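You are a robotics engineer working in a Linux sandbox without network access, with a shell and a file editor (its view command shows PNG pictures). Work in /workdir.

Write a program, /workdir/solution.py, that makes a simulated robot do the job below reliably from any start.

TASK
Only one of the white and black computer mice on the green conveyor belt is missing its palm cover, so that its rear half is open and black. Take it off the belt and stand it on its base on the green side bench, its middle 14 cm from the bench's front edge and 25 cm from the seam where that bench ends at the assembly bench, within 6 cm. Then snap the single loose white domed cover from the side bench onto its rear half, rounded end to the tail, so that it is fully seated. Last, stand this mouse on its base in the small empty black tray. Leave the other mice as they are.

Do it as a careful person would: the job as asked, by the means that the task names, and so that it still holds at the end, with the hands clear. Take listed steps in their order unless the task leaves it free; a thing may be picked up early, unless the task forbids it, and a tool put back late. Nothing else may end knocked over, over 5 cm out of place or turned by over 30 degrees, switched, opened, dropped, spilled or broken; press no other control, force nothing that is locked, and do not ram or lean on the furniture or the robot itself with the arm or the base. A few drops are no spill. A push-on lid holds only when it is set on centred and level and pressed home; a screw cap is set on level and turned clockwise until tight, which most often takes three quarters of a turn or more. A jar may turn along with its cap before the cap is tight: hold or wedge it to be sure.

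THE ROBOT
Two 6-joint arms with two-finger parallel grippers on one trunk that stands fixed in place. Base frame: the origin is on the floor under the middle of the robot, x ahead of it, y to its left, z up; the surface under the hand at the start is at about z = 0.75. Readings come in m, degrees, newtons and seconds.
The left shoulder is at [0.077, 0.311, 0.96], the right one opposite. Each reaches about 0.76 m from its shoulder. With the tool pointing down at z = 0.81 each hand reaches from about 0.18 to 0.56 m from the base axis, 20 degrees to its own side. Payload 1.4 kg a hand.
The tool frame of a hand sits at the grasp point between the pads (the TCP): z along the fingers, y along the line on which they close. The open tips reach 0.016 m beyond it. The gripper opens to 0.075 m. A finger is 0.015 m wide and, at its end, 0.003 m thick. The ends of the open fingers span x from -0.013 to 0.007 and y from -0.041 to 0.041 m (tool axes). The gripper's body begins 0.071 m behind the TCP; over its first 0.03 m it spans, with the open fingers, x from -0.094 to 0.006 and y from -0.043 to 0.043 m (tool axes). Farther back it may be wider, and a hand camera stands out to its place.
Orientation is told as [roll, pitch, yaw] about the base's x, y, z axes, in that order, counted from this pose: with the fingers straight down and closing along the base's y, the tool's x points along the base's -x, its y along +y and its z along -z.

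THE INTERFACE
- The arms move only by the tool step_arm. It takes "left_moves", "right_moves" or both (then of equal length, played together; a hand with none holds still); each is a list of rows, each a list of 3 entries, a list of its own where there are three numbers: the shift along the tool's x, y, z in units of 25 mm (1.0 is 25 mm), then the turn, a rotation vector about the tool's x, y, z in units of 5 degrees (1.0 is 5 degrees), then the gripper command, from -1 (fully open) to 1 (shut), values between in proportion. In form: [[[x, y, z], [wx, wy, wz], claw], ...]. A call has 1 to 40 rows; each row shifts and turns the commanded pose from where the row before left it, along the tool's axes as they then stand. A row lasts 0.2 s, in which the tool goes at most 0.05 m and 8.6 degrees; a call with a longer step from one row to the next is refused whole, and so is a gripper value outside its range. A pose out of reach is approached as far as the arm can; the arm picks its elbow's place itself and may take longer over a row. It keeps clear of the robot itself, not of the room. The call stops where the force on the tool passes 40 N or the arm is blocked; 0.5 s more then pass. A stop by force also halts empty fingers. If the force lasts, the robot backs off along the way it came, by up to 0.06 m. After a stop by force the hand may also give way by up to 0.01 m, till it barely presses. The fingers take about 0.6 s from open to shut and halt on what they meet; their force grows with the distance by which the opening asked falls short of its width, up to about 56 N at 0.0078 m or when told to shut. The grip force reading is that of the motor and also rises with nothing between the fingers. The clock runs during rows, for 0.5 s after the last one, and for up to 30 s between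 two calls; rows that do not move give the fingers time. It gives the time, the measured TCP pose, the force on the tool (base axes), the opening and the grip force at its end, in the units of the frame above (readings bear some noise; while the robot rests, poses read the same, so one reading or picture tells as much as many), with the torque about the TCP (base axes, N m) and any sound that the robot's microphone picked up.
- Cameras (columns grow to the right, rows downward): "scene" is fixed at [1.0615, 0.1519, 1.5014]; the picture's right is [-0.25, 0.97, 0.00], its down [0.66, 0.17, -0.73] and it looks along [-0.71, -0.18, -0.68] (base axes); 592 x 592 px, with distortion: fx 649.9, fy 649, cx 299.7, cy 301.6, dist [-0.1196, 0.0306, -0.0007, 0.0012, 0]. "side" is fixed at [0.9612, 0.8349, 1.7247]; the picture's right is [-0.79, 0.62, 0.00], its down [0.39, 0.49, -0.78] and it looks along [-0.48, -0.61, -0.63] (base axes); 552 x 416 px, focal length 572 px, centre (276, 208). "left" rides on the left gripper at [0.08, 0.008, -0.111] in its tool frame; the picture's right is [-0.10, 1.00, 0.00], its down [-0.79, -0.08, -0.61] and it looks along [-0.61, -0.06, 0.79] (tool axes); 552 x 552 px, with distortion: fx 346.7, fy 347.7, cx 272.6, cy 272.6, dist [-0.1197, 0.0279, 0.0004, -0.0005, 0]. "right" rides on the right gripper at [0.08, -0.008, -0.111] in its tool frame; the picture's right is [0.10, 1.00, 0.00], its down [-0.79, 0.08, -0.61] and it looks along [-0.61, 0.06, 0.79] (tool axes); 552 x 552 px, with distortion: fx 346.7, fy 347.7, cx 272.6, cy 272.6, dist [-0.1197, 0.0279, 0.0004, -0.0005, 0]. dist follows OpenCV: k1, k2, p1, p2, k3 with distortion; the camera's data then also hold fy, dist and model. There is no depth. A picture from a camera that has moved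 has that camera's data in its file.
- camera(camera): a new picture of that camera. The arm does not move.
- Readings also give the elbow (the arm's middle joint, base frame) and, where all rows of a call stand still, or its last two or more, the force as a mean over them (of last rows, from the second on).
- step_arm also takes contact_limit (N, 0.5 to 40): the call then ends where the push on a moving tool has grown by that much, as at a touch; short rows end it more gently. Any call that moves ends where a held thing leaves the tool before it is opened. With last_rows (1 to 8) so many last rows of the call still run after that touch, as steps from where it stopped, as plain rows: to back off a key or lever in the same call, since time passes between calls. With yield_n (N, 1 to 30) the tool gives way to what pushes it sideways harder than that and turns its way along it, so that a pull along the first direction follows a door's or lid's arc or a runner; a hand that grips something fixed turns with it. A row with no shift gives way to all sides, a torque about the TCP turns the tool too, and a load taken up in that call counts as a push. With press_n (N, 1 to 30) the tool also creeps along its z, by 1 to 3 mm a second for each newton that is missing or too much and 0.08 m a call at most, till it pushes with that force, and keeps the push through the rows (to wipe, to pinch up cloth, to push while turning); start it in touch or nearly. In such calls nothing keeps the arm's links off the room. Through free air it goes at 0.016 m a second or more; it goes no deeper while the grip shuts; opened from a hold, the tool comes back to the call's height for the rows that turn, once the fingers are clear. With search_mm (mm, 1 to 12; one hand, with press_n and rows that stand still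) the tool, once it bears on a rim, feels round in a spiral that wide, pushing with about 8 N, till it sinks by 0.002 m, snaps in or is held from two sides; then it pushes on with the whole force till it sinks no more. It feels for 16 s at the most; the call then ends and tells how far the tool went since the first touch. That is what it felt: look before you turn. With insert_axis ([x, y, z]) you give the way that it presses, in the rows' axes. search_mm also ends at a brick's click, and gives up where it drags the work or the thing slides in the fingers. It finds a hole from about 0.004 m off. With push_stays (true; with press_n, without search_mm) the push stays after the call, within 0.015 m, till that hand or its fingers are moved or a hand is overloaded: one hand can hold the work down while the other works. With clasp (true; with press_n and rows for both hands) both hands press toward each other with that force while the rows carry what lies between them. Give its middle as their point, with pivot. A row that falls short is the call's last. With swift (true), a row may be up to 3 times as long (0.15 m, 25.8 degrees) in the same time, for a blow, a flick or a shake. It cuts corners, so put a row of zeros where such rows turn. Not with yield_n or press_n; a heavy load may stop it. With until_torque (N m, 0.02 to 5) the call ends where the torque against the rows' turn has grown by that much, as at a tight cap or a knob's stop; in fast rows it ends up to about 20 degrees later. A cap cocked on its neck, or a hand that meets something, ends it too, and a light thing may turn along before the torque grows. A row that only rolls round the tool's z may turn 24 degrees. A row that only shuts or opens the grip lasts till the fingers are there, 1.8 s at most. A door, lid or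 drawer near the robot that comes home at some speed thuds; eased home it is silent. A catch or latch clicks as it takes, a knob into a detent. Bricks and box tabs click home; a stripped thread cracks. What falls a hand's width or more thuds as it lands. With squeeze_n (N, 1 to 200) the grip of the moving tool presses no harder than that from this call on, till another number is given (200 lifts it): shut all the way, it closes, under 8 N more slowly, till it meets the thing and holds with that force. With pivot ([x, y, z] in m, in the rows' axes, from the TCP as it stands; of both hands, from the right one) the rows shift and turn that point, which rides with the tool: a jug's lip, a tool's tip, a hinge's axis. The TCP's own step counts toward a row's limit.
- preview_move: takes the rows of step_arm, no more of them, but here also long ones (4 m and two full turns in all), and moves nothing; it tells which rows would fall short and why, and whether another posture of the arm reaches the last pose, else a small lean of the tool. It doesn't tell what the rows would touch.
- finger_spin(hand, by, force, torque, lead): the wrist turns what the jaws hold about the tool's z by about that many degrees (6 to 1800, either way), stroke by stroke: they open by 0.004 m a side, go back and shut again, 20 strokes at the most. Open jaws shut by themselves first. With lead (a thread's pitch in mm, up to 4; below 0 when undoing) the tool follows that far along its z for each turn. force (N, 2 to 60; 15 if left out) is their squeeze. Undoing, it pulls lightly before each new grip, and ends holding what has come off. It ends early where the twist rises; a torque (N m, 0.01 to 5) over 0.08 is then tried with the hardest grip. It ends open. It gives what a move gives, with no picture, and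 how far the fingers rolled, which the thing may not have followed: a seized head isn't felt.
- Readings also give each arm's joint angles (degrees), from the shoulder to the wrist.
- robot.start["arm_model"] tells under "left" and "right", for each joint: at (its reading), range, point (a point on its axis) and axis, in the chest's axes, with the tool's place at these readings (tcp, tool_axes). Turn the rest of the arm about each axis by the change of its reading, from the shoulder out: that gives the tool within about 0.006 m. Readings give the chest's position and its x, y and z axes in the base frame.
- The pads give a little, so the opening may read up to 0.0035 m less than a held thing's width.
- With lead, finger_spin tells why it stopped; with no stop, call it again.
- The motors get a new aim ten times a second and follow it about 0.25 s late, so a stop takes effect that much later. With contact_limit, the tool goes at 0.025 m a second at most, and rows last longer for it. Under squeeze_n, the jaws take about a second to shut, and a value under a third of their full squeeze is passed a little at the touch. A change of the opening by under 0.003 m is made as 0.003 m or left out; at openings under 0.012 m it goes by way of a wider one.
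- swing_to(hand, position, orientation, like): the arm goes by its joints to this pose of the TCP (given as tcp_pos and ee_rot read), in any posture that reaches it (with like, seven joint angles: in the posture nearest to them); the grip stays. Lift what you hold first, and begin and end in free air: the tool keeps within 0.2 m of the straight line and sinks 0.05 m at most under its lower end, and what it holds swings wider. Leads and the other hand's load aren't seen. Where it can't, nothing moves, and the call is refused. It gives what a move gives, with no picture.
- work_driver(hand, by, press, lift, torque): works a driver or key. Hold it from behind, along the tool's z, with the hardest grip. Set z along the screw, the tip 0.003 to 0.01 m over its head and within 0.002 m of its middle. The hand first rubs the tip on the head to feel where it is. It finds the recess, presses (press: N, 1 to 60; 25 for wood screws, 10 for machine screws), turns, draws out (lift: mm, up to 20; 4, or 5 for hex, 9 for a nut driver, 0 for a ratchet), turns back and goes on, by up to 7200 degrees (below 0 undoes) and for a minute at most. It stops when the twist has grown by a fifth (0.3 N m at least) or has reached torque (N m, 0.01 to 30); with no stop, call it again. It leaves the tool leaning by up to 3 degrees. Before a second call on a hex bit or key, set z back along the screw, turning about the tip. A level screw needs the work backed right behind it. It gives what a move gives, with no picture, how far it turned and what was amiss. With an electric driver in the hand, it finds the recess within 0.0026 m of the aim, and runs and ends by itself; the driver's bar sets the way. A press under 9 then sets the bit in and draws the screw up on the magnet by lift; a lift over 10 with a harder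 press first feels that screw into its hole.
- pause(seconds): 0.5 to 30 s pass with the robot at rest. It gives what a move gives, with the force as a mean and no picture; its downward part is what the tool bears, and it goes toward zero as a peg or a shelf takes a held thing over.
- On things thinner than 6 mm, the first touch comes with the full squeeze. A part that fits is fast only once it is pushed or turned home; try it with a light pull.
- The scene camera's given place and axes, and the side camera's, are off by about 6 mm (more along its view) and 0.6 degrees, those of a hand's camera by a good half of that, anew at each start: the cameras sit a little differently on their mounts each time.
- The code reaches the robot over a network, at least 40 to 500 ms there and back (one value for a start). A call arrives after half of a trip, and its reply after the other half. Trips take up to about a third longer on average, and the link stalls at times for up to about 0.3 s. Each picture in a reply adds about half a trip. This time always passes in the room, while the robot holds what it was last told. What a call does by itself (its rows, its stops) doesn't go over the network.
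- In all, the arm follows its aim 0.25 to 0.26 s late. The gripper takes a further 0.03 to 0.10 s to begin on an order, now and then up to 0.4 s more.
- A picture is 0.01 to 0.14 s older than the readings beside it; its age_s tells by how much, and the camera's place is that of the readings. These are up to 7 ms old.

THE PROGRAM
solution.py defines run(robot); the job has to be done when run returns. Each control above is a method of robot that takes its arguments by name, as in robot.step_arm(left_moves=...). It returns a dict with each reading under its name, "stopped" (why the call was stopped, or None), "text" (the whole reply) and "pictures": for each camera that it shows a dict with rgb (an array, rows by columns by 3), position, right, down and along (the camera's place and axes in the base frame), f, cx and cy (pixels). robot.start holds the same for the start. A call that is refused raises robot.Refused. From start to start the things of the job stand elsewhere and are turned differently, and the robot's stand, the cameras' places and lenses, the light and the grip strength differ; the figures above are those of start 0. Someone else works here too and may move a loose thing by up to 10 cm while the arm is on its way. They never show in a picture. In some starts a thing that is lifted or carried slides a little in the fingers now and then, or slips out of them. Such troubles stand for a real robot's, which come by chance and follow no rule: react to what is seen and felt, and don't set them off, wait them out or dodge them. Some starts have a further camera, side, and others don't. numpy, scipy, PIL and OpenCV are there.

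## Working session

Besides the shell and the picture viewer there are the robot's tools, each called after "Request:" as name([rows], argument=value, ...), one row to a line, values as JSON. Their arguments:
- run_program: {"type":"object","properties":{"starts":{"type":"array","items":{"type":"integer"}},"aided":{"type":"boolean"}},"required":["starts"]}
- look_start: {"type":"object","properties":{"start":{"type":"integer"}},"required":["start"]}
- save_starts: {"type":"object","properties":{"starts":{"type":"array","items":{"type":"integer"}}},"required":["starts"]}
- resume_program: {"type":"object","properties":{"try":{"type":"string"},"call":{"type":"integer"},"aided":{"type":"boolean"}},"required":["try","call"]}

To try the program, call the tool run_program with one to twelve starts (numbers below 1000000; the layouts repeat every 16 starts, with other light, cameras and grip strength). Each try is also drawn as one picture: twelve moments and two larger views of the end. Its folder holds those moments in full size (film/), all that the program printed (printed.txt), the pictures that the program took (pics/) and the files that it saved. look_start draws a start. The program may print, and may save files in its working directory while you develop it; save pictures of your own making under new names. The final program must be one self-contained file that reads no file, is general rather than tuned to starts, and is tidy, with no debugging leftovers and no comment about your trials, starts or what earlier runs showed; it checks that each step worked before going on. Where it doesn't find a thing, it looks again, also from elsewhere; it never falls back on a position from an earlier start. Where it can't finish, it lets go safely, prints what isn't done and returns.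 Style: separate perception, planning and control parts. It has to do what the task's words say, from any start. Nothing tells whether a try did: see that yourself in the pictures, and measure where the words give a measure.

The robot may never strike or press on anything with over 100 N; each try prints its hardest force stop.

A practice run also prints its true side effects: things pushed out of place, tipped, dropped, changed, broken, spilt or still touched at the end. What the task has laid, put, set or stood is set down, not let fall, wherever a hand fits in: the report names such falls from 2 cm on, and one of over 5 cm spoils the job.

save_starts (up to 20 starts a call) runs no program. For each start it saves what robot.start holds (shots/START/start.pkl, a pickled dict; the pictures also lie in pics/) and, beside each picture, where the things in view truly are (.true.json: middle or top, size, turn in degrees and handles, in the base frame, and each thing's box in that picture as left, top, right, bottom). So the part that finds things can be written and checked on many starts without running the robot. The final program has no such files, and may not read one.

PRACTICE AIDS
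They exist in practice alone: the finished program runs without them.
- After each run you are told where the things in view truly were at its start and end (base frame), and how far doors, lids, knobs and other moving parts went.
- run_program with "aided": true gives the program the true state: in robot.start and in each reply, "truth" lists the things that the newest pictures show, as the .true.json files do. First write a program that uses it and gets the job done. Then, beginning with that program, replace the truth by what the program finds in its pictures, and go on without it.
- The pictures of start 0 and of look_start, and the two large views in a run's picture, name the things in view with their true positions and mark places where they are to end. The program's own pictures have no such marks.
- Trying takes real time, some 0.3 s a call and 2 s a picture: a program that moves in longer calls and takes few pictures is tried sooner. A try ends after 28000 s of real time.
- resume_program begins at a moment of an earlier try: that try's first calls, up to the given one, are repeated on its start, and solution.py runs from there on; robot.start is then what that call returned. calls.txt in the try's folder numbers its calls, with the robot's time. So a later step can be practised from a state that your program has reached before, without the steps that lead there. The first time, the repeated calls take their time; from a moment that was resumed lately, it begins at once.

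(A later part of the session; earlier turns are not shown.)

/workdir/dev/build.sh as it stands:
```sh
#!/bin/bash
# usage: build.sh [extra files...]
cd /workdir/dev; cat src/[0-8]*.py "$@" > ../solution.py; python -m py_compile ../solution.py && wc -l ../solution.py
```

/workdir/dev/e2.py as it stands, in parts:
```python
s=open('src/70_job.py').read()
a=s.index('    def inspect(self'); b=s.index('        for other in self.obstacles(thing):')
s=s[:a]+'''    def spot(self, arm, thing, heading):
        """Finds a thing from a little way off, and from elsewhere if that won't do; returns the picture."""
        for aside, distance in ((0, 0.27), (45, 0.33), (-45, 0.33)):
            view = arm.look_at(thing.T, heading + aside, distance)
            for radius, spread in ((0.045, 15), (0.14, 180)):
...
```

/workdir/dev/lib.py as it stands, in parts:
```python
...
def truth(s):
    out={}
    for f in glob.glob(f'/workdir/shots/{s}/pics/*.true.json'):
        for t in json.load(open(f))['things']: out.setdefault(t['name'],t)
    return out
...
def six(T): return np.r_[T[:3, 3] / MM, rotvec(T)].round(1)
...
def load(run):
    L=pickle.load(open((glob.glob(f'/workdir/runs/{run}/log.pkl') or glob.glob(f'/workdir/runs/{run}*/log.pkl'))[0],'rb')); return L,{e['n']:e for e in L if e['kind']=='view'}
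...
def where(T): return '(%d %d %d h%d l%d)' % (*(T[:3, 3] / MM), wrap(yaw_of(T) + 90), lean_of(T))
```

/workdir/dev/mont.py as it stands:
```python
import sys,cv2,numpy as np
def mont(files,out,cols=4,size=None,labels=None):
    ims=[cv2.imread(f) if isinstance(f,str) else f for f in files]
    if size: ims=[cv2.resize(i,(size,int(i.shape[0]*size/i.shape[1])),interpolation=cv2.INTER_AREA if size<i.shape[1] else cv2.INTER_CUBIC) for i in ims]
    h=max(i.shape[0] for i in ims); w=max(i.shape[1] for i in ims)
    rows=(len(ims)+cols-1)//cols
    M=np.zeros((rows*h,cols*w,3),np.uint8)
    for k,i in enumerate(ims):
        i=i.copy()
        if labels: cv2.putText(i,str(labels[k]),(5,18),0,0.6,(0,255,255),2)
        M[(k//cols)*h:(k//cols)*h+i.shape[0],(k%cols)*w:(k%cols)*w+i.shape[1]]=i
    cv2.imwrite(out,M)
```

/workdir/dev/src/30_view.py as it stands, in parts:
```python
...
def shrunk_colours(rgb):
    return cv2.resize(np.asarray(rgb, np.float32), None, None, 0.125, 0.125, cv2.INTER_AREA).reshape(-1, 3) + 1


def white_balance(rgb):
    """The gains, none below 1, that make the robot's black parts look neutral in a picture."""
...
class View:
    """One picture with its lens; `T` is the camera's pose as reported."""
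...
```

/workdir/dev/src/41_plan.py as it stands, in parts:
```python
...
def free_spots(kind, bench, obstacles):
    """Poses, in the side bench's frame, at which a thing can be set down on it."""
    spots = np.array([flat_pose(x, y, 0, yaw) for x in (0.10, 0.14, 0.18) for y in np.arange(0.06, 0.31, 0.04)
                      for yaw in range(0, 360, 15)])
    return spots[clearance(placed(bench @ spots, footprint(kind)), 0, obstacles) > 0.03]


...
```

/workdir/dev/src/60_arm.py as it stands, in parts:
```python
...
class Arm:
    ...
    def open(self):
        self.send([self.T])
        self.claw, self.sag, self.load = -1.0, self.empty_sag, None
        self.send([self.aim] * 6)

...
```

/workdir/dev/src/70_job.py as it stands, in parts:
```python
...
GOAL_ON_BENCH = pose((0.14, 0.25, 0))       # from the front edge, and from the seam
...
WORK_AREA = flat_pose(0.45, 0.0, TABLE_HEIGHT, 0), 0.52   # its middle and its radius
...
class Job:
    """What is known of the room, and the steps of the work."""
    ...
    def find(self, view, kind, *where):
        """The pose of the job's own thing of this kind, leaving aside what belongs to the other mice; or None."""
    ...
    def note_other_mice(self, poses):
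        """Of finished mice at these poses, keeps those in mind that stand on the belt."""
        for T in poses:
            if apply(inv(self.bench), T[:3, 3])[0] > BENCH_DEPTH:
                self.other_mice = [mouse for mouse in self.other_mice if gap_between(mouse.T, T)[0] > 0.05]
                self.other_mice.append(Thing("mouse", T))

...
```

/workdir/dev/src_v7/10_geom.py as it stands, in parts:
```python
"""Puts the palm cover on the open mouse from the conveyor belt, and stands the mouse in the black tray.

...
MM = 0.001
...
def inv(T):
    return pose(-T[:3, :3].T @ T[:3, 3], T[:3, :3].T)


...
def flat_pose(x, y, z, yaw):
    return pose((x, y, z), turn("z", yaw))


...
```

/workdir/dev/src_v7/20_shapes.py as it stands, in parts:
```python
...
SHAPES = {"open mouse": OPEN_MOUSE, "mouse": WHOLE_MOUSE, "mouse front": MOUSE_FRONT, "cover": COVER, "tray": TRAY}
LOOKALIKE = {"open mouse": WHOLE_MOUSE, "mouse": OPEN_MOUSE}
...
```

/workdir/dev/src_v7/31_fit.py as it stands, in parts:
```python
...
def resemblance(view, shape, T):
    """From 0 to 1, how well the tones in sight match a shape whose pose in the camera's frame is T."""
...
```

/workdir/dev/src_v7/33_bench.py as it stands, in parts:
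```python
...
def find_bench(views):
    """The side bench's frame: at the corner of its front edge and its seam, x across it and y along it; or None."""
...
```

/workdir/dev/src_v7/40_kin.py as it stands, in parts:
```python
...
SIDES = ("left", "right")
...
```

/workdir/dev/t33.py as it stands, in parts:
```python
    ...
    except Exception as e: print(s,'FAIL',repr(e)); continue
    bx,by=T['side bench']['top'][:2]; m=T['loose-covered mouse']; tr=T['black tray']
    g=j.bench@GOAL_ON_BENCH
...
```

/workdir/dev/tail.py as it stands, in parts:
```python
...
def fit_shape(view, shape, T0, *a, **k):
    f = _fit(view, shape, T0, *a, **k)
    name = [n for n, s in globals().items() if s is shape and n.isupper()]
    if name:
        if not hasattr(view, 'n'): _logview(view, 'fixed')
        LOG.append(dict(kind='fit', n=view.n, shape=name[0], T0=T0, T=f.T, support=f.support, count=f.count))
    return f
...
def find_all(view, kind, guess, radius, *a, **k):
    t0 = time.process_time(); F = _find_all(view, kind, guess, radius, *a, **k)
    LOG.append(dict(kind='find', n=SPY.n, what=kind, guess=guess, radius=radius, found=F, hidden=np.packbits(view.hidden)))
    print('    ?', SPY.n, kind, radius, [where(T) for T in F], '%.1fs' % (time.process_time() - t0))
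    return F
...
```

View /workdir/dev/m1.png

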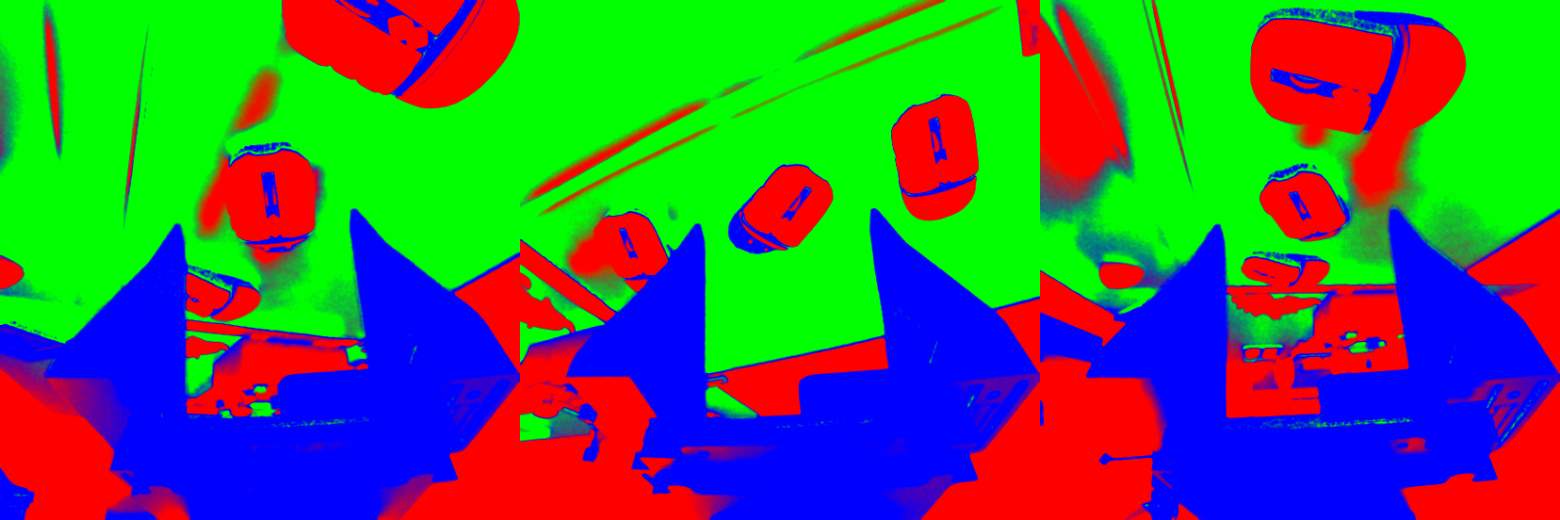

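```bash
cd /workdir/dev; export OMP_NUM_THREADS=1 OPENBLAS_NUM_THREADS=1; cat > t50.py <<'E'
from lib import *
import lib
runs={}
for f in sorted(glob.glob('/workdir/runs/0*/log.pkl')):
    r=f.split('/')[3]
    if int(r[:3])>=22 and int(r[:3])<=41 and not (28<int(r[:3])<34) and int(r[:3]) not in (35,36): runs[r.split('start')[1]]=r
runs=sorted(runs.values())[int(sys.argv[1])::2]
def norm(lo,hi,level):
    def f(rgb):
        r,g,_=shrunk_colours(rgb).T; return rgb*np.float32(np.clip(level/np.median([*g[g>1.6*r],level]),lo,hi))
    return f
VAR={'raw':(0,norm(1,1,85)),'wb':(1,norm(1,1,85)),'up':(1,norm(1,2,85)),'full':(1,norm(.7,2,85))}
out=[]
for run in runs:
    L,V=load(run); G={c:white_balance(cv2.imread(f'/workdir/runs/{run}/pics/000_{c}.png')[...,::-1]) for c in ('left','right')}
    for i,e in enumerate(L):
        if e['kind'] not in('track','find') or e['n'] not in V or V[e['n']]['side'] not in SIDES: continue
        if e['kind']=='find' and (not e['found'] or e['radius']>.05): continue
        if e['kind']=='track' and (e['T'] is None or i%2): continue
        x=V[e['n']]; rgb=cv2.imdecode(x['rgb'],1); row=dict(run=run,n=e['n'],kind=e['kind'],what=e['what'])
        for name,(wb,f) in VAR.items():
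            lib.brightened=f
            v=View(dict(rgb=rgb,right=x['T'][:3,0],down=x['T'][:3,1],along=x['T'][:3,2],position=x['T'][:3,3],f=x['focal'][0],fy=x['focal'][1],cx=x['centre'][0],cy=x['centre'][1],dist=x['dist']),G[x['side']] if wb else np.float32(1))
            v.hidden=np.unpackbits(e['hidden'])[:v.hidden.size].reshape(v.hidden.shape); sh=SHAPES[e['what']]
            T=inv(v.T)@(e['T'] if e['kind']=='track' else e['found'][0])
            fit=fit_shape(v,sh,T,(2,2,3,4,4,4),(6,4,3,2,2)); own=other=np.nan
            if e['kind']=='find':
                own=resemblance(v,sh,fit.T); other=resemblance(v,LOOKALIKE[e['what']],fit.T) if e['what'] in LOOKALIKE else np.nan
            row[name]=(fit.support,own,own-other,*six(inv(T)@fit.T))
        out.append(row)
pickle.dump(out,open('ev%s.pkl'%sys.argv[1],'wb')); print(len(runs),len(out))
E
cat > t51.py <<'E'
from lib import *
R=pickle.load(open('ev0.pkl','rb'))+pickle.load(open('ev1.pkl','rb'))
for kind in ('find','track'):
  for what in ('open mouse','mouse','cover','tray'):
    S=[r for r in R if r['kind']==kind and r['what']==what]; print(kind,what,len(S))
    for name in [k for k in S[0] if k not in('run','n','kind','what')]:
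        A=np.array([r[name] for r in S]); d=np.linalg.norm(A[:,3:6]-np.array([r['raw'][3:6] for r in S]),axis=1)
        print('  %5s'%name,'sup',np.percentile(A[:,0],[0,2,10,50]),*(('own',np.percentile(A[:,1],[0,2,10,50])) if kind=='find' else ('d',np.percentile(d,[50,90,99]))),*(('margin',np.percentile(A[:,2],[0,2,10,50])) if np.isfinite(A[:,2]).all() else ()))
E
(python t50.py 0 & python t50.py 1; wait); python t51.py
```

```text
30 1016
29 1074
find open mouse 185
    raw sup [0.76 0.89 0.91 0.94] own [0.63 0.68 0.75 0.82] margin [0.   0.15 0.17 0.23]
     wb sup [0.75 0.87 0.91 0.94] own [0.63 0.68 0.74 0.83] margin [0.   0.14 0.17 0.23]
     up sup [0.75 0.87 0.91 0.94] own [0.62 0.68 0.74 0.82] margin [0.   0.14 0.17 0.23]
   full sup [0.75 0.87 0.91 0.94] own [0.62 0.7  0.75 0.82] margin [0.   0.16 0.18 0.23]
find mouse 176
    raw sup [0.   0.36 0.91 0.94] own [0.   0.59 0.72 0.8 ] margin [-0.08  0.    0.07  0.15]
     wb sup [0.   0.37 0.9  0.94] own [0.   0.59 0.74 0.8 ] margin [-0.    0.    0.07  0.15]
     up sup [0.   0.37 0.9  0.94] own [0.   0.59 0.74 0.8 ] margin [-0.    0.    0.08  0.15]
   full sup [0.   0.35 0.9  0.94] own [0.   0.58 0.73 0.8 ] margin [-0.09  0.    0.06  0.14]
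find cover 123
    raw sup [0.8  0.92 0.94 0.99] own [0.6  0.71 0.79 0.84]
     wb sup [0.8  0.92 0.93 0.99] own [0.69 0.7  0.81 0.84]
     up sup [0.8  0.92 0.93 0.99] own [0.69 0.7  0.81 0.85]
   full sup [0.8  0.92 0.93 0.99] own [0.69 0.7  0.81 0.85]
find tray 85
    raw sup [0.65 0.69 0.8  0.95] own [0.77 0.83 0.88 0.95]
     wb sup [0.65 0.69 0.81 0.95] own [0.77 0.83 0.88 0.94]
     up sup [0.64 0.71 0.82 0.95] own [0.77 0.83 0.88 0.94]
   full sup [0.64 0.71 0.81 0.95] own [0.77 0.83 0.88 0.94]
track open mouse 582
    raw sup [0.63 0.78 0.86 0.94] d [0. 0. 0.]
     wb sup [0.63 0.78 0.86 0.94] d [0.   0.1  0.22]
     up sup [0.65 0.78 0.86 0.94] d [0.   0.1  0.23]
   full sup [0.65 0.78 0.86 0.94] d [0.   0.1  0.23]
track mouse 357
    raw sup [0.71 0.73 0.8  0.93] d [0. 0. 0.]
     wb sup [0.7  0.73 0.81 0.93] d [0.   0.   0.14]
     up sup [0.7  0.74 0.81 0.93] d [0.   0.1  0.14]
   full sup [0.7  0.73 0.81 0.93] d [0.   0.1  0.14]
track cover 438
    raw sup [0.7  0.78 0.86 0.94] d [0. 0. 0.]
     wb sup [0.7  0.79 0.87 0.94] d [0.   0.1  0.35]
     up sup [0.7  0.81 0.87 0.95] d [0.   0.24 0.81]
   full sup [0.66 0.79 0.86 0.95] d [0.   0.28 0.81]
track tray 127
    raw sup [0.71 0.78 0.85 0.96] d [0. 0. 0.]
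     wb sup [0.72 0.77 0.83 0.96] d [0.1  1.22 2.94]
     up sup [0.73 0.77 0.85 0.97] d [0.1  1.22 2.94]
   full sup [0.73 0.76 0.83 0.97] d [0.1  1.22 3.03]
```

```bash
cd /workdir/dev; export OMP_NUM_THREADS=1 OPENBLAS_NUM_THREADS=1; cat > t52.py <<'E'
from lib import *
class R:
    def __init__(s,st): s.start=pickle.load(open(f'/workdir/shots/{st}/start.pkl','rb'))
S=sorted(os.listdir('/workdir/shots'),key=int)
S=[s for s in S if int(s)>=100] if len(sys.argv)<2 else sys.argv[1:]
for s in S:
    T=truth(s); bx,by=T['side bench']['top'][:2]; job=Job(R(s)); o=[]
    cams=job.fixed_cameras+[a.camera for a in job.arms.values()]
    b=find_bench([c.first_view for c in cams]); b2=find_bench([c.first_view for c in cams if c.name!='side'])
    for x in (b,b2): o.append('bench NONE' if x is None else 'bench %d'%(np.linalg.norm((x@GOAL_ON_BENCH)[:2,3]-[bx,by+.01])/MM))
    job.bench=flat_pose(bx-.14,by-.24,.75,0)
    want={'tray':T['black tray']['top'][:2],'open mouse':T['loose-covered mouse']['centre'][:2],'cover':[bx,by-.15]}
    for c in job.fixed_cameras:
        v=c.first_view; job.other_mice=[]; job.note_other_mice(find_all(v,'mouse',*WORK_AREA)); o.append('| %s mice %d'%(c.name,len(job.other_mice)))
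        if any(np.linalg.norm(m.T[:2,3]-want['open mouse'])<.05 for m in job.other_mice): o.append('WRONG-OTHER')
        for k,p in want.items():
            F=job.find(v,k,*WORK_AREA); d=None if F is None else np.linalg.norm(F[:2,3]-p)/MM
            o.append(k[0]+(' miss' if F is None else ' %d'%d if d<40 else ' WRONG'+where(F)))
    print(s,*o,flush=True)
E
nohup nice python t52.py > t52.txt 2>&1 &
./build.sh tail.py; sleep 45; cat t52.txt
```

```text
1719 ../solution.py
100 bench 9 bench 14 | scene mice 2 t 11 o 11 c 11 | side mice 1 t 14 o 8 c 9
```

Request:
run_program(starts=[492163,442500,138,218,211,176])

```text
start 492163: the program ran to its end; ended at 332 s after 170 calls; force stops 0; side effects: none; picture: runs/049_start492163/film.png
truly, at the start (base frame, m): loose-covered mouse middle [0.597, 0.141, 0.772], turned -150.0 degrees; side bench top [0.34, 0.08, 0.75], turned -90.0 degrees; black tray top [0.317, -0.334, 0.754], turned -41.0 degrees; bag of light guides middle [0.355, 0.5, 0.798], turned -90.0 degrees; black parts tray middle [0.317, -0.334, 0.76], turned -41.0 degrees; white palm cover middle [0.34, -0.07, 0.762], turned -90.0 degrees; left mouse button middle [0.554, 0.639, 0.78], turned to -0.0 degrees (shut 0.0, open 1.0); frosted light guide middle [0.515, -0.215, 0.757], turned -81.0 degrees; frosted light guide middle [0.53, -0.238, 0.759], turned 0.0 degrees; frosted light guide middle [0.545, -0.239, 0.758], turned -134.0 degrees; frosted light guide middle [0.548, -0.251, 0.76], turned -110.0 degrees; frosted light guide middle [0.555, -0.264, 0.77], turned -180.0 degrees; frosted light guide middle [0.543, -0.225, 0.752], turned -157.0 degrees; right mouse button middle [0.562, 0.674, 0.78], turned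 to -0.0 degrees (shut 0.0, open 1.0); frosted light guide middle [0.556, -0.268, 0.761], turned -111.0 degrees; right mouse button middle [0.574, 0.318, 0.78], turned to -0.0 degrees (shut 0.0, open 1.0)
truly, at the end (base frame, m): loose-covered mouse middle [0.316, -0.332, 0.773], turned 139.0 degrees; side bench top [0.34, 0.08, 0.75], turned -90.0 degrees; black tray top [0.317, -0.334, 0.754], turned -41.0 degrees; bag of light guides middle [0.355, 0.5, 0.798], turned -90.0 degrees; white palm cover middle [0.291, -0.361, 0.778], turned 139.0 degrees; frosted light guide middle [0.309, -0.34, 0.782], turned 139.0 degrees; yellow speed button middle [0.323, -0.324, 0.788], slid to -0.0 (shut 0.0, open 0.001); right mouse button middle [0.348, -0.324, 0.781], turned to -0.0 degrees (shut 0.0, open 1.0); black parts tray middle [0.317, -0.334, 0.76], turned -41.0 degrees; yellow thumb button middle [0.302, -0.302, 0.776], slid to -0.0 (shut 0.0, open 0.001); left mouse button middle [0.32, -0.3, 0.781], turned to -0.0 degrees (shut 0.0, open 1.0); scroll wheel middle [0.339, -0.306, 0.778], turned to 0.0 degrees (shut 0.0, open 360.0); right mouse button middle [0.574, 0.318, 0.78], turned to -0.0 degrees (shut 0.0, open 1.0); scroll wheel middle [0.566, 0.3, 0.777], turned to -0.0 degrees (shut 0.0, open 360.0); frosted light guide middle [0.53, -0.238, 0.759], turned 0.0 degrees; frosted light guide middle [0.556, -0.268, 0.761], turned -111.0 degrees
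truly, parts that move: left mouse button turns from 0 (shut) to 1 (open) degrees: -0 at the start, -0 to -0 on the way, -0 at the end; right mouse button turns from 0 (shut) to 1 (open) degrees: -0 at the start, -0 to -0 on the way, -0 at the end; right mouse button turns from 0 (shut) to 1 (open) degrees: -0 at the start, -0 to -0 on the way, -0 at the end; scroll wheel turns from 0 (shut) to 360 (open) degrees: -0 at the start, -0 to -0 on the way, 0 at the end; left mouse button turns from 0 (shut) to 1 (open) degrees: -0 at the start, -0 to -0 on the way, -0 at the end; yellow thumb button slides from 0 (shut) to 1 (open) mm: -0 at the start, -0 to -0 on the way, -0 at the end; scroll wheel turns from 0 (shut) to 360 (open) degrees: -0 at the start, -0 to -0 on the way, -0 at the end; left mouse button turns from 0 (shut) to 1 (open) degrees: -0 at the start, -0 to -0 on the way, -0 at the end
Done.
end 170 t=332

start 442500: the program ran to its end; ended at 268 s after 170 calls; force stops 0; side effects: none; picture: runs/049_start442500/film.png
truly, at the start (base frame, m): loose-covered mouse middle [0.577, 0.2, 0.772], turned -74.0 degrees; side bench top [0.34, 0.13, 0.75], turned -90.0 degrees; black tray top [0.292, -0.299, 0.754], turned 143.0 degrees; bag of light guides middle [0.355, 0.55, 0.798], turned -90.0 degrees; white palm cover middle [0.34, -0.02, 0.762], turned -90.0 degrees; black parts tray middle [0.292, -0.299, 0.76], turned 143.0 degrees; frosted light guide middle [0.515, -0.165, 0.757], turned -81.0 degrees; frosted light guide middle [0.53, -0.188, 0.759], turned 0.0 degrees; frosted light guide middle [0.543, -0.175, 0.752], turned -157.0 degrees; frosted light guide middle [0.545, -0.189, 0.758], turned -134.0 degrees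; frosted light guide middle [0.548, -0.201, 0.76], turned -110.0 degrees; frosted light guide middle [0.555, -0.214, 0.77], turned -180.0 degrees; frosted light guide middle [0.556, -0.218, 0.761], turned -111.0 degrees; frosted light guide middle [0.57, -0.202, 0.767], turned 52.0 degrees; left mouse button middle [0.554, 0.689, 0.78], turned to -0.0 degrees (shut 0.0, open 1.0); frosted light guide middle [0.562, -0.224, 0.754], turned -131.0 degrees
truly, at the end (base frame, m): loose-covered mouse middle [0.293, -0.3, 0.773], turned -44.0 degrees; side bench top [0.34, 0.13, 0.75], turned -90.0 degrees; black tray top [0.292, -0.299, 0.754], turned 143.0 degrees; bag of light guides middle [0.355, 0.55, 0.798], turned -90.0 degrees; left mouse button middle [0.288, -0.332, 0.781], turned to -0.0 degrees (shut 0.0, open 1.0); yellow thumb button middle [0.307, -0.33, 0.776], slid to -0.0 (shut 0.0, open 0.001); scroll wheel middle [0.269, -0.325, 0.778], turned to 0.0 degrees (shut 0.0, open 360.0); yellow speed button middle [0.287, -0.307, 0.788], slid to -0.0 (shut 0.0, open 0.001); right mouse button middle [0.262, -0.306, 0.781], turned to -0.0 degrees (shut 0.0, open 1.0); frosted light guide middle [0.301, -0.292, 0.782], turned -44.0 degrees; black parts tray middle [0.292, -0.299, 0.76], turned 143.0 degrees; white palm cover middle [0.32, -0.272, 0.778], turned -44.0 degrees; right mouse button middle [0.574, 0.368, 0.78], turned to -0.0 degrees (shut 0.0, open 1.0); scroll wheel middle [0.566, 0.35, 0.777], turned to -0.0 degrees (shut 0.0, open 360.0); left mouse button middle [0.574, 0.332, 0.78], turned to -0.0 degrees (shut 0.0, open 1.0); yellow speed button middle [0.591, 0.35, 0.787], slid to -0.0 (shut 0.0, open 0.001)
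truly, parts that move: left mouse button turns from 0 (shut) to 1 (open) degrees: -0 at the start, -0 to -0 on the way, -0 at the end; right mouse button turns from 0 (shut) to 1 (open) degrees: -0 at the start, -0 to -0 on the way, -0 at the end; scroll wheel turns from 0 (shut) to 360 (open) degrees: -0 at the start, -0 to -0 on the way, -0 at the end; left mouse button turns from 0 (shut) to 1 (open) degrees: -0 at the start, -0 to -0 on the way, -0 at the end; yellow speed button slides from 0 (shut) to 1 (open) mm: -0 at the start, -0 to -0 on the way, -0 at the end; left mouse button turns from 0 (shut) to 1 (open) degrees: -0 at the start, -0 to -0 on the way, -0 at the end; yellow thumb button slides from 0 (shut) to 1 (open) mm: -0 at the start, -0 to -0 on the way, -0 at the end; scroll wheel turns from 0 (shut) to 360 (open) degrees: -0 at the start, -0 to -0 on the way, -0 at the end
Done.
end 170 t=267

start 138: the program ran to its end; ended at 296 s after 183 calls; force stops 0; side effects: none; picture: runs/049_start138/film.png
truly, at the start (base frame, m): loose-covered mouse middle [0.697, 0.188, 0.772], turned -93.0 degrees; side bench top [0.39, 0.18, 0.75], turned -90.0 degrees; black tray top [0.421, -0.154, 0.754], turned 13.0 degrees; black parts tray middle [0.421, -0.154, 0.76], turned 13.0 degrees; white palm cover middle [0.39, 0.03, 0.762], turned -90.0 degrees; frosted light guide middle [0.565, -0.115, 0.757], turned -81.0 degrees; scroll wheel middle [0.605, 0.096, 0.777], turned to -0.0 degrees (shut 0.0, open 360.0); frosted light guide middle [0.58, -0.138, 0.759], turned 0.0 degrees; right mouse button middle [0.618, 0.111, 0.78], turned to -0.0 degrees (shut 0.0, open 1.0); left mouse button middle [0.608, 0.076, 0.78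], turned to -0.0 degrees (shut 0.0, open 1.0); frosted light guide middle [0.593, -0.125, 0.752], turned -157.0 degrees; frosted light guide middle [0.595, -0.139, 0.758], turned -134.0 degrees; frosted light guide middle [0.598, -0.151, 0.76], turned -110.0 degrees; yellow speed button middle [0.629, 0.089, 0.787], slid to -0.0 (shut 0.0, open 0.001); frosted light guide middle [0.605, -0.164, 0.77], turned -180.0 degrees; yellow thumb button middle [0.618, 0.06, 0.775], slid to -0.0 (shut 0.0, open 0.001)
truly, at the end (base frame, m): loose-covered mouse middle [0.426, -0.155, 0.773], turned -167.0 degrees; side bench top [0.39, 0.18, 0.75], turned -90.0 degrees; black tray top [0.421, -0.154, 0.754], turned 13.0 degrees; bag of light guides middle [0.405, 0.6, 0.798], turned -90.0 degrees; white palm cover middle [0.434, -0.193, 0.778], turned -168.0 degrees; frosted light guide middle [0.428, -0.166, 0.782], turned -167.0 degrees; yellow thumb button middle [0.393, -0.15, 0.776], slid to -0.0 (shut 0.0, open 0.001); yellow speed button middle [0.423, -0.146, 0.788], slid to -0.0 (shut 0.0, open 0.001); scroll wheel middle [0.616, 0.4, 0.777], turned to -0.0 degrees (shut 0.0, open 360.0); right mouse button middle [0.624, 0.418, 0.78], turned to -0.0 degrees (shut 0.0, open 1.0); left mouse button middle [0.402, -0.133, 0.781], turned to -0.0 degrees (shut 0.0, open 1.0); black parts tray middle [0.421, -0.154, 0.76], turned 13.0 degrees; left mouse button middle [0.624, 0.382, 0.78], turned to -0.0 degrees (shut 0.0, open 1.0); yellow speed button middle [0.641, 0.4, 0.787], slid to -0.0 (shut 0.0, open 0.001); scroll wheel middle [0.418, -0.121, 0.778], turned to -0.0 degrees (shut 0.0, open 360.0); right mouse button middle [0.438, -0.125, 0.781], turned to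 -0.0 degrees (shut 0.0, open 1.0)
truly, parts that move: scroll wheel turns from 0 (shut) to 360 (open) degrees: -0 at the start, -0 to -0 on the way, -0 at the end; right mouse button turns from 0 (shut) to 1 (open) degrees: -0 at the start, -0 to -0 on the way, -0 at the end; left mouse button turns from 0 (shut) to 1 (open) degrees: -0 at the start, -0 to -0 on the way, -0 at the end; yellow speed button slides from 0 (shut) to 1 (open) mm: -0 at the start, -0 to -0 on the way, -0 at the end; yellow thumb button slides from 0 (shut) to 1 (open) mm: -0 at the start, -0 to -0 on the way, -0 at the end; left mouse button turns from 0 (shut) to 1 (open) degrees: -0 at the start, -0 to -0 on the way, -0 at the end; left mouse button turns from 0 (shut) to 1 (open) degrees: -0 at the start, -0 to -0 on the way, -0 at the end; scroll wheel turns from 0 (shut) to 360 (open) degrees: -0 at the start, -0 to -0 on the way, -0 at the end
Done.
end 183 t=296

start 218: the program ran to its end; ended at 435 s after 276 calls; force stops 0; side effects: none; picture: runs/049_start218/film.png
truly, at the start (base frame, m): loose-covered mouse middle [0.697, 0.188, 0.772], turned -93.0 degrees; side bench top [0.39, 0.18, 0.75], turned -90.0 degrees; black tray top [0.421, -0.154, 0.754], turned 13.0 degrees; white palm cover middle [0.39, 0.03, 0.762], turned -90.0 degrees; black parts tray middle [0.421, -0.154, 0.76], turned 13.0 degrees; scroll wheel middle [0.605, 0.096, 0.777], turned to -0.0 degrees (shut 0.0, open 360.0); right mouse button middle [0.618, 0.111, 0.78], turned to -0.0 degrees (shut 0.0, open 1.0); left mouse button middle [0.608, 0.076, 0.78], turned to -0.0 degrees (shut 0.0, open 1.0); yellow speed button middle [0.629, 0.089, 0.787], slid to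 -0.0 (shut 0.0, open 0.001); frosted light guide middle [0.565, -0.115, 0.757], turned -81.0 degrees; yellow thumb button middle [0.618, 0.06, 0.775], slid to -0.0 (shut 0.0, open 0.001); frosted light guide middle [0.58, -0.138, 0.759], turned 0.0 degrees; finished mouse middle [0.638, 0.087, 0.772], turned -105.0 degrees; scroll wheel middle [0.662, 0.19, 0.777], turned to -0.0 degrees (shut 0.0, open 360.0); frosted light guide middle [0.649, 0.084, 0.781], turned -105.0 degrees; left mouse button middle [0.669, 0.171, 0.78], turned to -0.0 degrees (shut 0.0, open 1.0)
truly, at the end (base frame, m): loose-covered mouse middle [0.422, -0.153, 0.773], turned 5.0 degrees; side bench top [0.39, 0.18, 0.75], turned -90.0 degrees; black tray top [0.421, -0.154, 0.754], turned 13.0 degrees; bag of light guides middle [0.405, 0.6, 0.798], turned -90.0 degrees; right mouse button middle [0.406, -0.181, 0.781], turned to -0.0 degrees (shut 0.0, open 1.0); scroll wheel middle [0.425, -0.187, 0.778], turned to 0.0 degrees (shut 0.0, open 360.0); left mouse button middle [0.442, -0.178, 0.781], turned to -0.0 degrees (shut 0.0, open 1.0); yellow speed button middle [0.422, -0.162, 0.788], slid to -0.0 (shut 0.0, open 0.001); scroll wheel middle [0.616, 0.4, 0.777], turned to -0.0 degrees (shut 0.0, open 360.0); frosted light guide middle [0.421, -0.142, 0.782], turned 5.0 degrees; yellow thumb button middle [0.453, -0.163, 0.776], slid to -0.0 (shut 0.0, open 0.001); right mouse button middle [0.624, 0.418, 0.78], turned to -0.0 degrees (shut 0.0, open 1.0); black parts tray middle [0.421, -0.154, 0.76], turned 13.0 degrees; left mouse button middle [0.624, 0.382, 0.78], turned to -0.0 degrees (shut 0.0, open 1.0); yellow speed button middle [0.641, 0.4, 0.787], slid to -0.0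 (shut 0.0, open 0.001); white palm cover middle [0.418, -0.114, 0.778], turned 5.0 degrees
truly, parts that move: scroll wheel turns from 0 (shut) to 360 (open) degrees: -0 at the start, -0 to -0 on the way, -0 at the end; right mouse button turns from 0 (shut) to 1 (open) degrees: -0 at the start, -0 to -0 on the way, -0 at the end; left mouse button turns from 0 (shut) to 1 (open) degrees: -0 at the start, -0 to -0 on the way, -0 at the end; yellow speed button slides from 0 (shut) to 1 (open) mm: -0 at the start, -0 to -0 on the way, -0 at the end; yellow thumb button slides from 0 (shut) to 1 (open) mm: -0 at the start, -0 to -0 on the way, -0 at the end; scroll wheel turns from 0 (shut) to 360 (open) degrees: -0 at the start, -0 to -0 on the way, -0 at the end; left mouse button turns from 0 (shut) to 1 (open) degrees: -0 at the start, -0 to 1.1 on the way, 1.1 at the end; scroll wheel turns from 0 (shut) to 360 (open) degrees: -0 at the start, -0 to -0 on the way, 0 at the end
Looking again, because the open mouse is not where it was
Looking again, because the tray is out of reach
Done.
end 276 t=435

start 211: the program ran to its end; ended at 261 s after 158 calls; force stops 0; side effects: none; picture: runs/049_start211/film.png
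truly, at the start (base frame, m): loose-covered mouse middle [0.597, 0.141, 0.772], turned -150.0 degrees; side bench top [0.34, 0.08, 0.75], turned -90.0 degrees; black tray top [0.317, -0.334, 0.754], turned -41.0 degrees; white palm cover middle [0.34, -0.07, 0.762], turned -90.0 degrees; bag of light guides middle [0.355, 0.5, 0.798], turned -90.0 degrees; frosted light guide middle [0.515, -0.215, 0.757], turned -81.0 degrees; black parts tray middle [0.317, -0.334, 0.76], turned -41.0 degrees; frosted light guide middle [0.53, -0.238, 0.759], turned 0.0 degrees; frosted light guide middle [0.543, -0.225, 0.752], turned -157.0 degrees; frosted light guide middle [0.545, -0.239, 0.758], turned -134.0 degrees; frosted light guide middle [0.548, -0.251, 0.76], turned -110.0 degrees; frosted light guide middle [0.555, -0.264, 0.77], turned -180.0 degrees; frosted light guide middle [0.556, -0.268, 0.761], turned -111.0 degrees; frosted light guide middle [0.57, -0.252, 0.767], turned 52.0 degrees; left mouse button middle [0.558, -0.024, 0.78], turned to -0.0 degrees (shut 0.0, open 1.0); yellow thumb button middle [0.568, -0.04, 0.775], slid to -0.0 (shut 0.0, open 0.001)
truly, at the end (base frame, m): loose-covered mouse middle [0.322, -0.334, 0.773], turned -49.0 degrees; side bench top [0.34, 0.08, 0.75], turned -90.0 degrees; black tray top [0.317, -0.334, 0.754], turned -41.0 degrees; bag of light guides middle [0.355, 0.5, 0.798], turned -90.0 degrees; left mouse button middle [0.314, -0.365, 0.781], turned to -0.0 degrees (shut 0.0, open 1.0); scroll wheel middle [0.296, -0.357, 0.778], turned to 0.0 degrees (shut 0.0, open 360.0); yellow speed button middle [0.315, -0.341, 0.788], slid to -0.0 (shut 0.0, open 0.001); yellow thumb button middle [0.333, -0.366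, 0.776], slid to -0.0 (shut 0.0, open 0.001); right mouse button middle [0.29, -0.338, 0.781], turned to -0.0 degrees (shut 0.0, open 1.0); frosted light guide middle [0.33, -0.327, 0.782], turned -49.0 degrees; black parts tray middle [0.317, -0.334, 0.76], turned -41.0 degrees; white palm cover middle [0.351, -0.309, 0.778], turned -49.0 degrees; right mouse button middle [0.574, 0.318, 0.78], turned to -0.0 degrees (shut 0.0, open 1.0); scroll wheel middle [0.566, 0.3, 0.777], turned to -0.0 degrees (shut 0.0, open 360.0); frosted light guide middle [0.53, -0.238, 0.759], turned 0.0 degrees; frosted light guide middle [0.556, -0.268, 0.761], turned -111.0 degrees
truly, parts that move: left mouse button turns from 0 (shut) to 1 (open) degrees: -0 at the start, -0 to -0 on the way, -0 at the end; yellow thumb button slides from 0 (shut) to 1 (open) mm: -0 at the start, -0 to -0 on the way, -0 at the end; scroll wheel turns from 0 (shut) to 360 (open) degrees: -0 at the start, -0 to -0 on the way, -0 at the end; right mouse button turns from 0 (shut) to 1 (open) degrees: -0 at the start, -0 to -0 on the way, -0 at the end; scroll wheel turns from 0 (shut) to 360 (open) degrees: -0 at the start, -0 to -0 on the way, -0 at the end; right mouse button turns from 0 (shut) to 1 (open) degrees: -0 at the start, -0 to -0 on the way, -0 at the end; left mouse button turns from 0 (shut) to 1 (open) degrees: -0 at the start, -0 to -0 on the way, -0 at the end; scroll wheel turns from 0 (shut) to 360 (open) degrees: -0 at the start, -0 to -0 on the way, -0 at the end
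Done.
end 158 t=261

start 176: the program ran to its end; ended at 293 s after 157 calls; force stops 0; side effects: none; picture: runs/049_start176/film.png
truly, at the start (base frame, m): loose-covered mouse middle [0.583, 0.174, 0.772], turned 64.0 degrees; side bench top [0.34, 0.08, 0.75], turned -90.0 degrees; black tray top [0.318, -0.278, 0.754], turned 28.0 degrees; bag of light guides middle [0.355, 0.5, 0.798], turned -90.0 degrees; black parts tray middle [0.318, -0.278, 0.76], turned 28.0 degrees; white palm cover middle [0.34, -0.07, 0.762], turned -90.0 degrees; frosted light guide middle [0.515, -0.215, 0.757], turned -81.0 degrees; frosted light guide middle [0.53, -0.238, 0.759], turned 0.0 degrees; frosted light guide middle [0.545, -0.239, 0.758], turned -134.0 degrees; frosted light guide middle [0.543, -0.225, 0.752], turned -157.0 degrees; frosted light guide middle [0.548, -0.251, 0.76], turned -110.0 degrees; frosted light guide middle [0.555, -0.264, 0.77], turned -180.0 degrees; frosted light guide middle [0.556, -0.268, 0.761], turned -111.0 degrees; frosted light guide middle [0.57, -0.252, 0.767], turned 52.0 degrees; frosted light guide middle [0.562, -0.274, 0.754], turned -131.0 degrees; frosted light guide middle [0.57, -0.275, 0.762], turned -8.0 degrees
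truly, at the end (base frame, m): loose-covered mouse middle [0.317, -0.278, 0.773], turned 20.0 degrees; side bench top [0.34, 0.08, 0.75], turned -90.0 degrees; black tray top [0.318, -0.278, 0.754], turned 28.0 degrees; bag of light guides middle [0.355, 0.5, 0.798], turned -90.0 degrees; right mouse button middle [0.309, -0.309, 0.781], turned to -0.0 degrees (shut 0.0, open 1.0); scroll wheel middle [0.328, -0.31, 0.778], turned to 0.0 degrees (shut 0.0, open 360.0); yellow speed button middle [0.32, -0.287, 0.788], slid to -0.0 (shut 0.0, open 0.001); left mouse button middle [0.343, -0.296, 0.781], turned to -0.0 degrees (shut 0.0, open 1.0); frosted light guide middle [0.313, -0.268, 0.782], turned 20.0 degrees; yellow thumb button middle [0.35, -0.279, 0.776], slid to -0.0 (shut 0.0, open 0.001); black parts tray middle [0.318, -0.278, 0.76], turned 28.0 degrees; white palm cover middle [0.303, -0.241, 0.778], turned 20.0 degrees; right mouse button middle [0.574, 0.318, 0.78], turned to -0.0 degrees (shut 0.0, open 1.0); scroll wheel middle [0.566, 0.3, 0.777], turned to -0.0 degrees (shut 0.0, open 360.0); frosted light guide middle [0.53, -0.238, 0.759], turned 0.0 degrees; frosted light guide middle [0.556, -0.268, 0.761], turned -111.0 degrees
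truly, parts that move: right mouse button turns from 0 (shut) to 1 (open) degrees: -0 at the start, -0 to -0 on the way, -0 at the end; scroll wheel turns from 0 (shut) to 360 (open) degrees: -0 at the start, -0 to -0 on the way, 0 at the end; right mouse button turns from 0 (shut) to 1 (open) degrees: -0 at the start, -0 to -0 on the way, -0 at the end; left mouse button turns from 0 (shut) to 1 (open) degrees: -0 at the start, -0 to -0 on the way, -0 at the end; yellow speed button slides from 0 (shut) to 1 (open) mm: -0 at the start, -0 to -0 on the way, -0 at the end; yellow thumb button slides from 0 (shut) to 1 (open) mm: -0 at the start, -0 to -0 on the way, -0 at the end; right mouse button turns from 0 (shut) to 1 (open) degrees: -0 at the start, -0 to -0 on the way, -0 at the end; left mouse button turns from 0 (shut) to 1 (open) degrees: -0 at the start, -0 to -0 on the way, -0 at the end
Done.
end 157 t=292
```

```bash
cd /workdir/dev; pgrep -af t52.py; tail -n 40 t52.txt; grep -c . t52.txt; grep -E "WRONG|NONE|miss" t52.txt | head -20
```

```text
100 bench 9 bench 14 | scene mice 2 t 11 o 11 c 11 | side mice 1 t 14 o 8 c 9
101 bench 2 bench 6 | scene mice 2 t 24 o 14 c 20 | side mice 2 t 5 o 6 c 3
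102 bench 8 bench 11 | scene mice 2 t 5 o 9 c 5 | side mice 2 t 7 o 4 c 8
103 bench 6 bench 14 | scene mice 2 t 28 o 27 c 28 | side mice 1 t 21 o 12 c 14
104 bench 3 bench 3 | scene mice 2 t 23 o 10 c 15 | side mice 2 t 8 o 9 c 5
105 bench 10 bench 7 | scene mice 2 t 10 o 10 c miss | side mice 2 t 7 o 4 c 9
106 bench 4 bench 2 | scene mice 2 t 7 o 6 c miss | side mice 2 t 9 o 6 c 9
107 bench 26 bench 114 | scene mice 2 t 17 o 16 c 21 | side mice 2 t 12 o 12 c 9
108 bench 8 bench 10 | scene mice 2 t 9 o 7 c 9 | side mice 2 t 8 o 9 c 5
109 bench 5 bench 115 | scene mice 2 t 12 o 3 c 8 | side mice 2 t 3 o 2 c 1
110 bench 8 bench 14 | scene mice 2 t 2 o 3 c 5 | side mice 2 t 5 o 6 c 4
111 bench 2 bench 3 | scene mice 2 t 6 o 1 c 3 | side mice 2 t 3 o 0 c 4
112 bench 7 bench 3 | scene mice 2 t 4 o 7 c 4 | side mice 2 t 8 o 7 c 10
113 bench 16 bench 25 | scene mice 2 t 20 o 22 c 21 | side mice 2 t 2 o 7 c 4
114 bench 1 bench 3 | scene mice 2 t 6 o 4 c miss | side mice 2 t 9 o 10 c 8
115 bench 2 bench 9 | scene mice 2 t 8 o 14 c 8 | side mice 2 t 14 o 8 c 10
116 bench 13 bench 9 | scene mice 2 t 11 o 12 c 10 | side mice 2 t 8 o 14 c 10
117 bench 26 bench 27 | scene mice 2 t 9 o 13 c 17 | side mice 2 t 16 o 10 c miss
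18
105 bench 10 bench 7 | scene mice 2 t 10 o 10 c miss | side mice 2 t 7 o 4 c 9
106 bench 4 bench 2 | scene mice 2 t 7 o 6 c miss | side mice 2 t 9 o 6 c 9
114 bench 1 bench 3 | scene mice 2 t 6 o 4 c miss | side mice 2 t 9 o 10 c 8
117 bench 26 bench 27 | scene mice 2 t 9 o 13 c 17 | side mice 2 t 16 o 10 c miss
```

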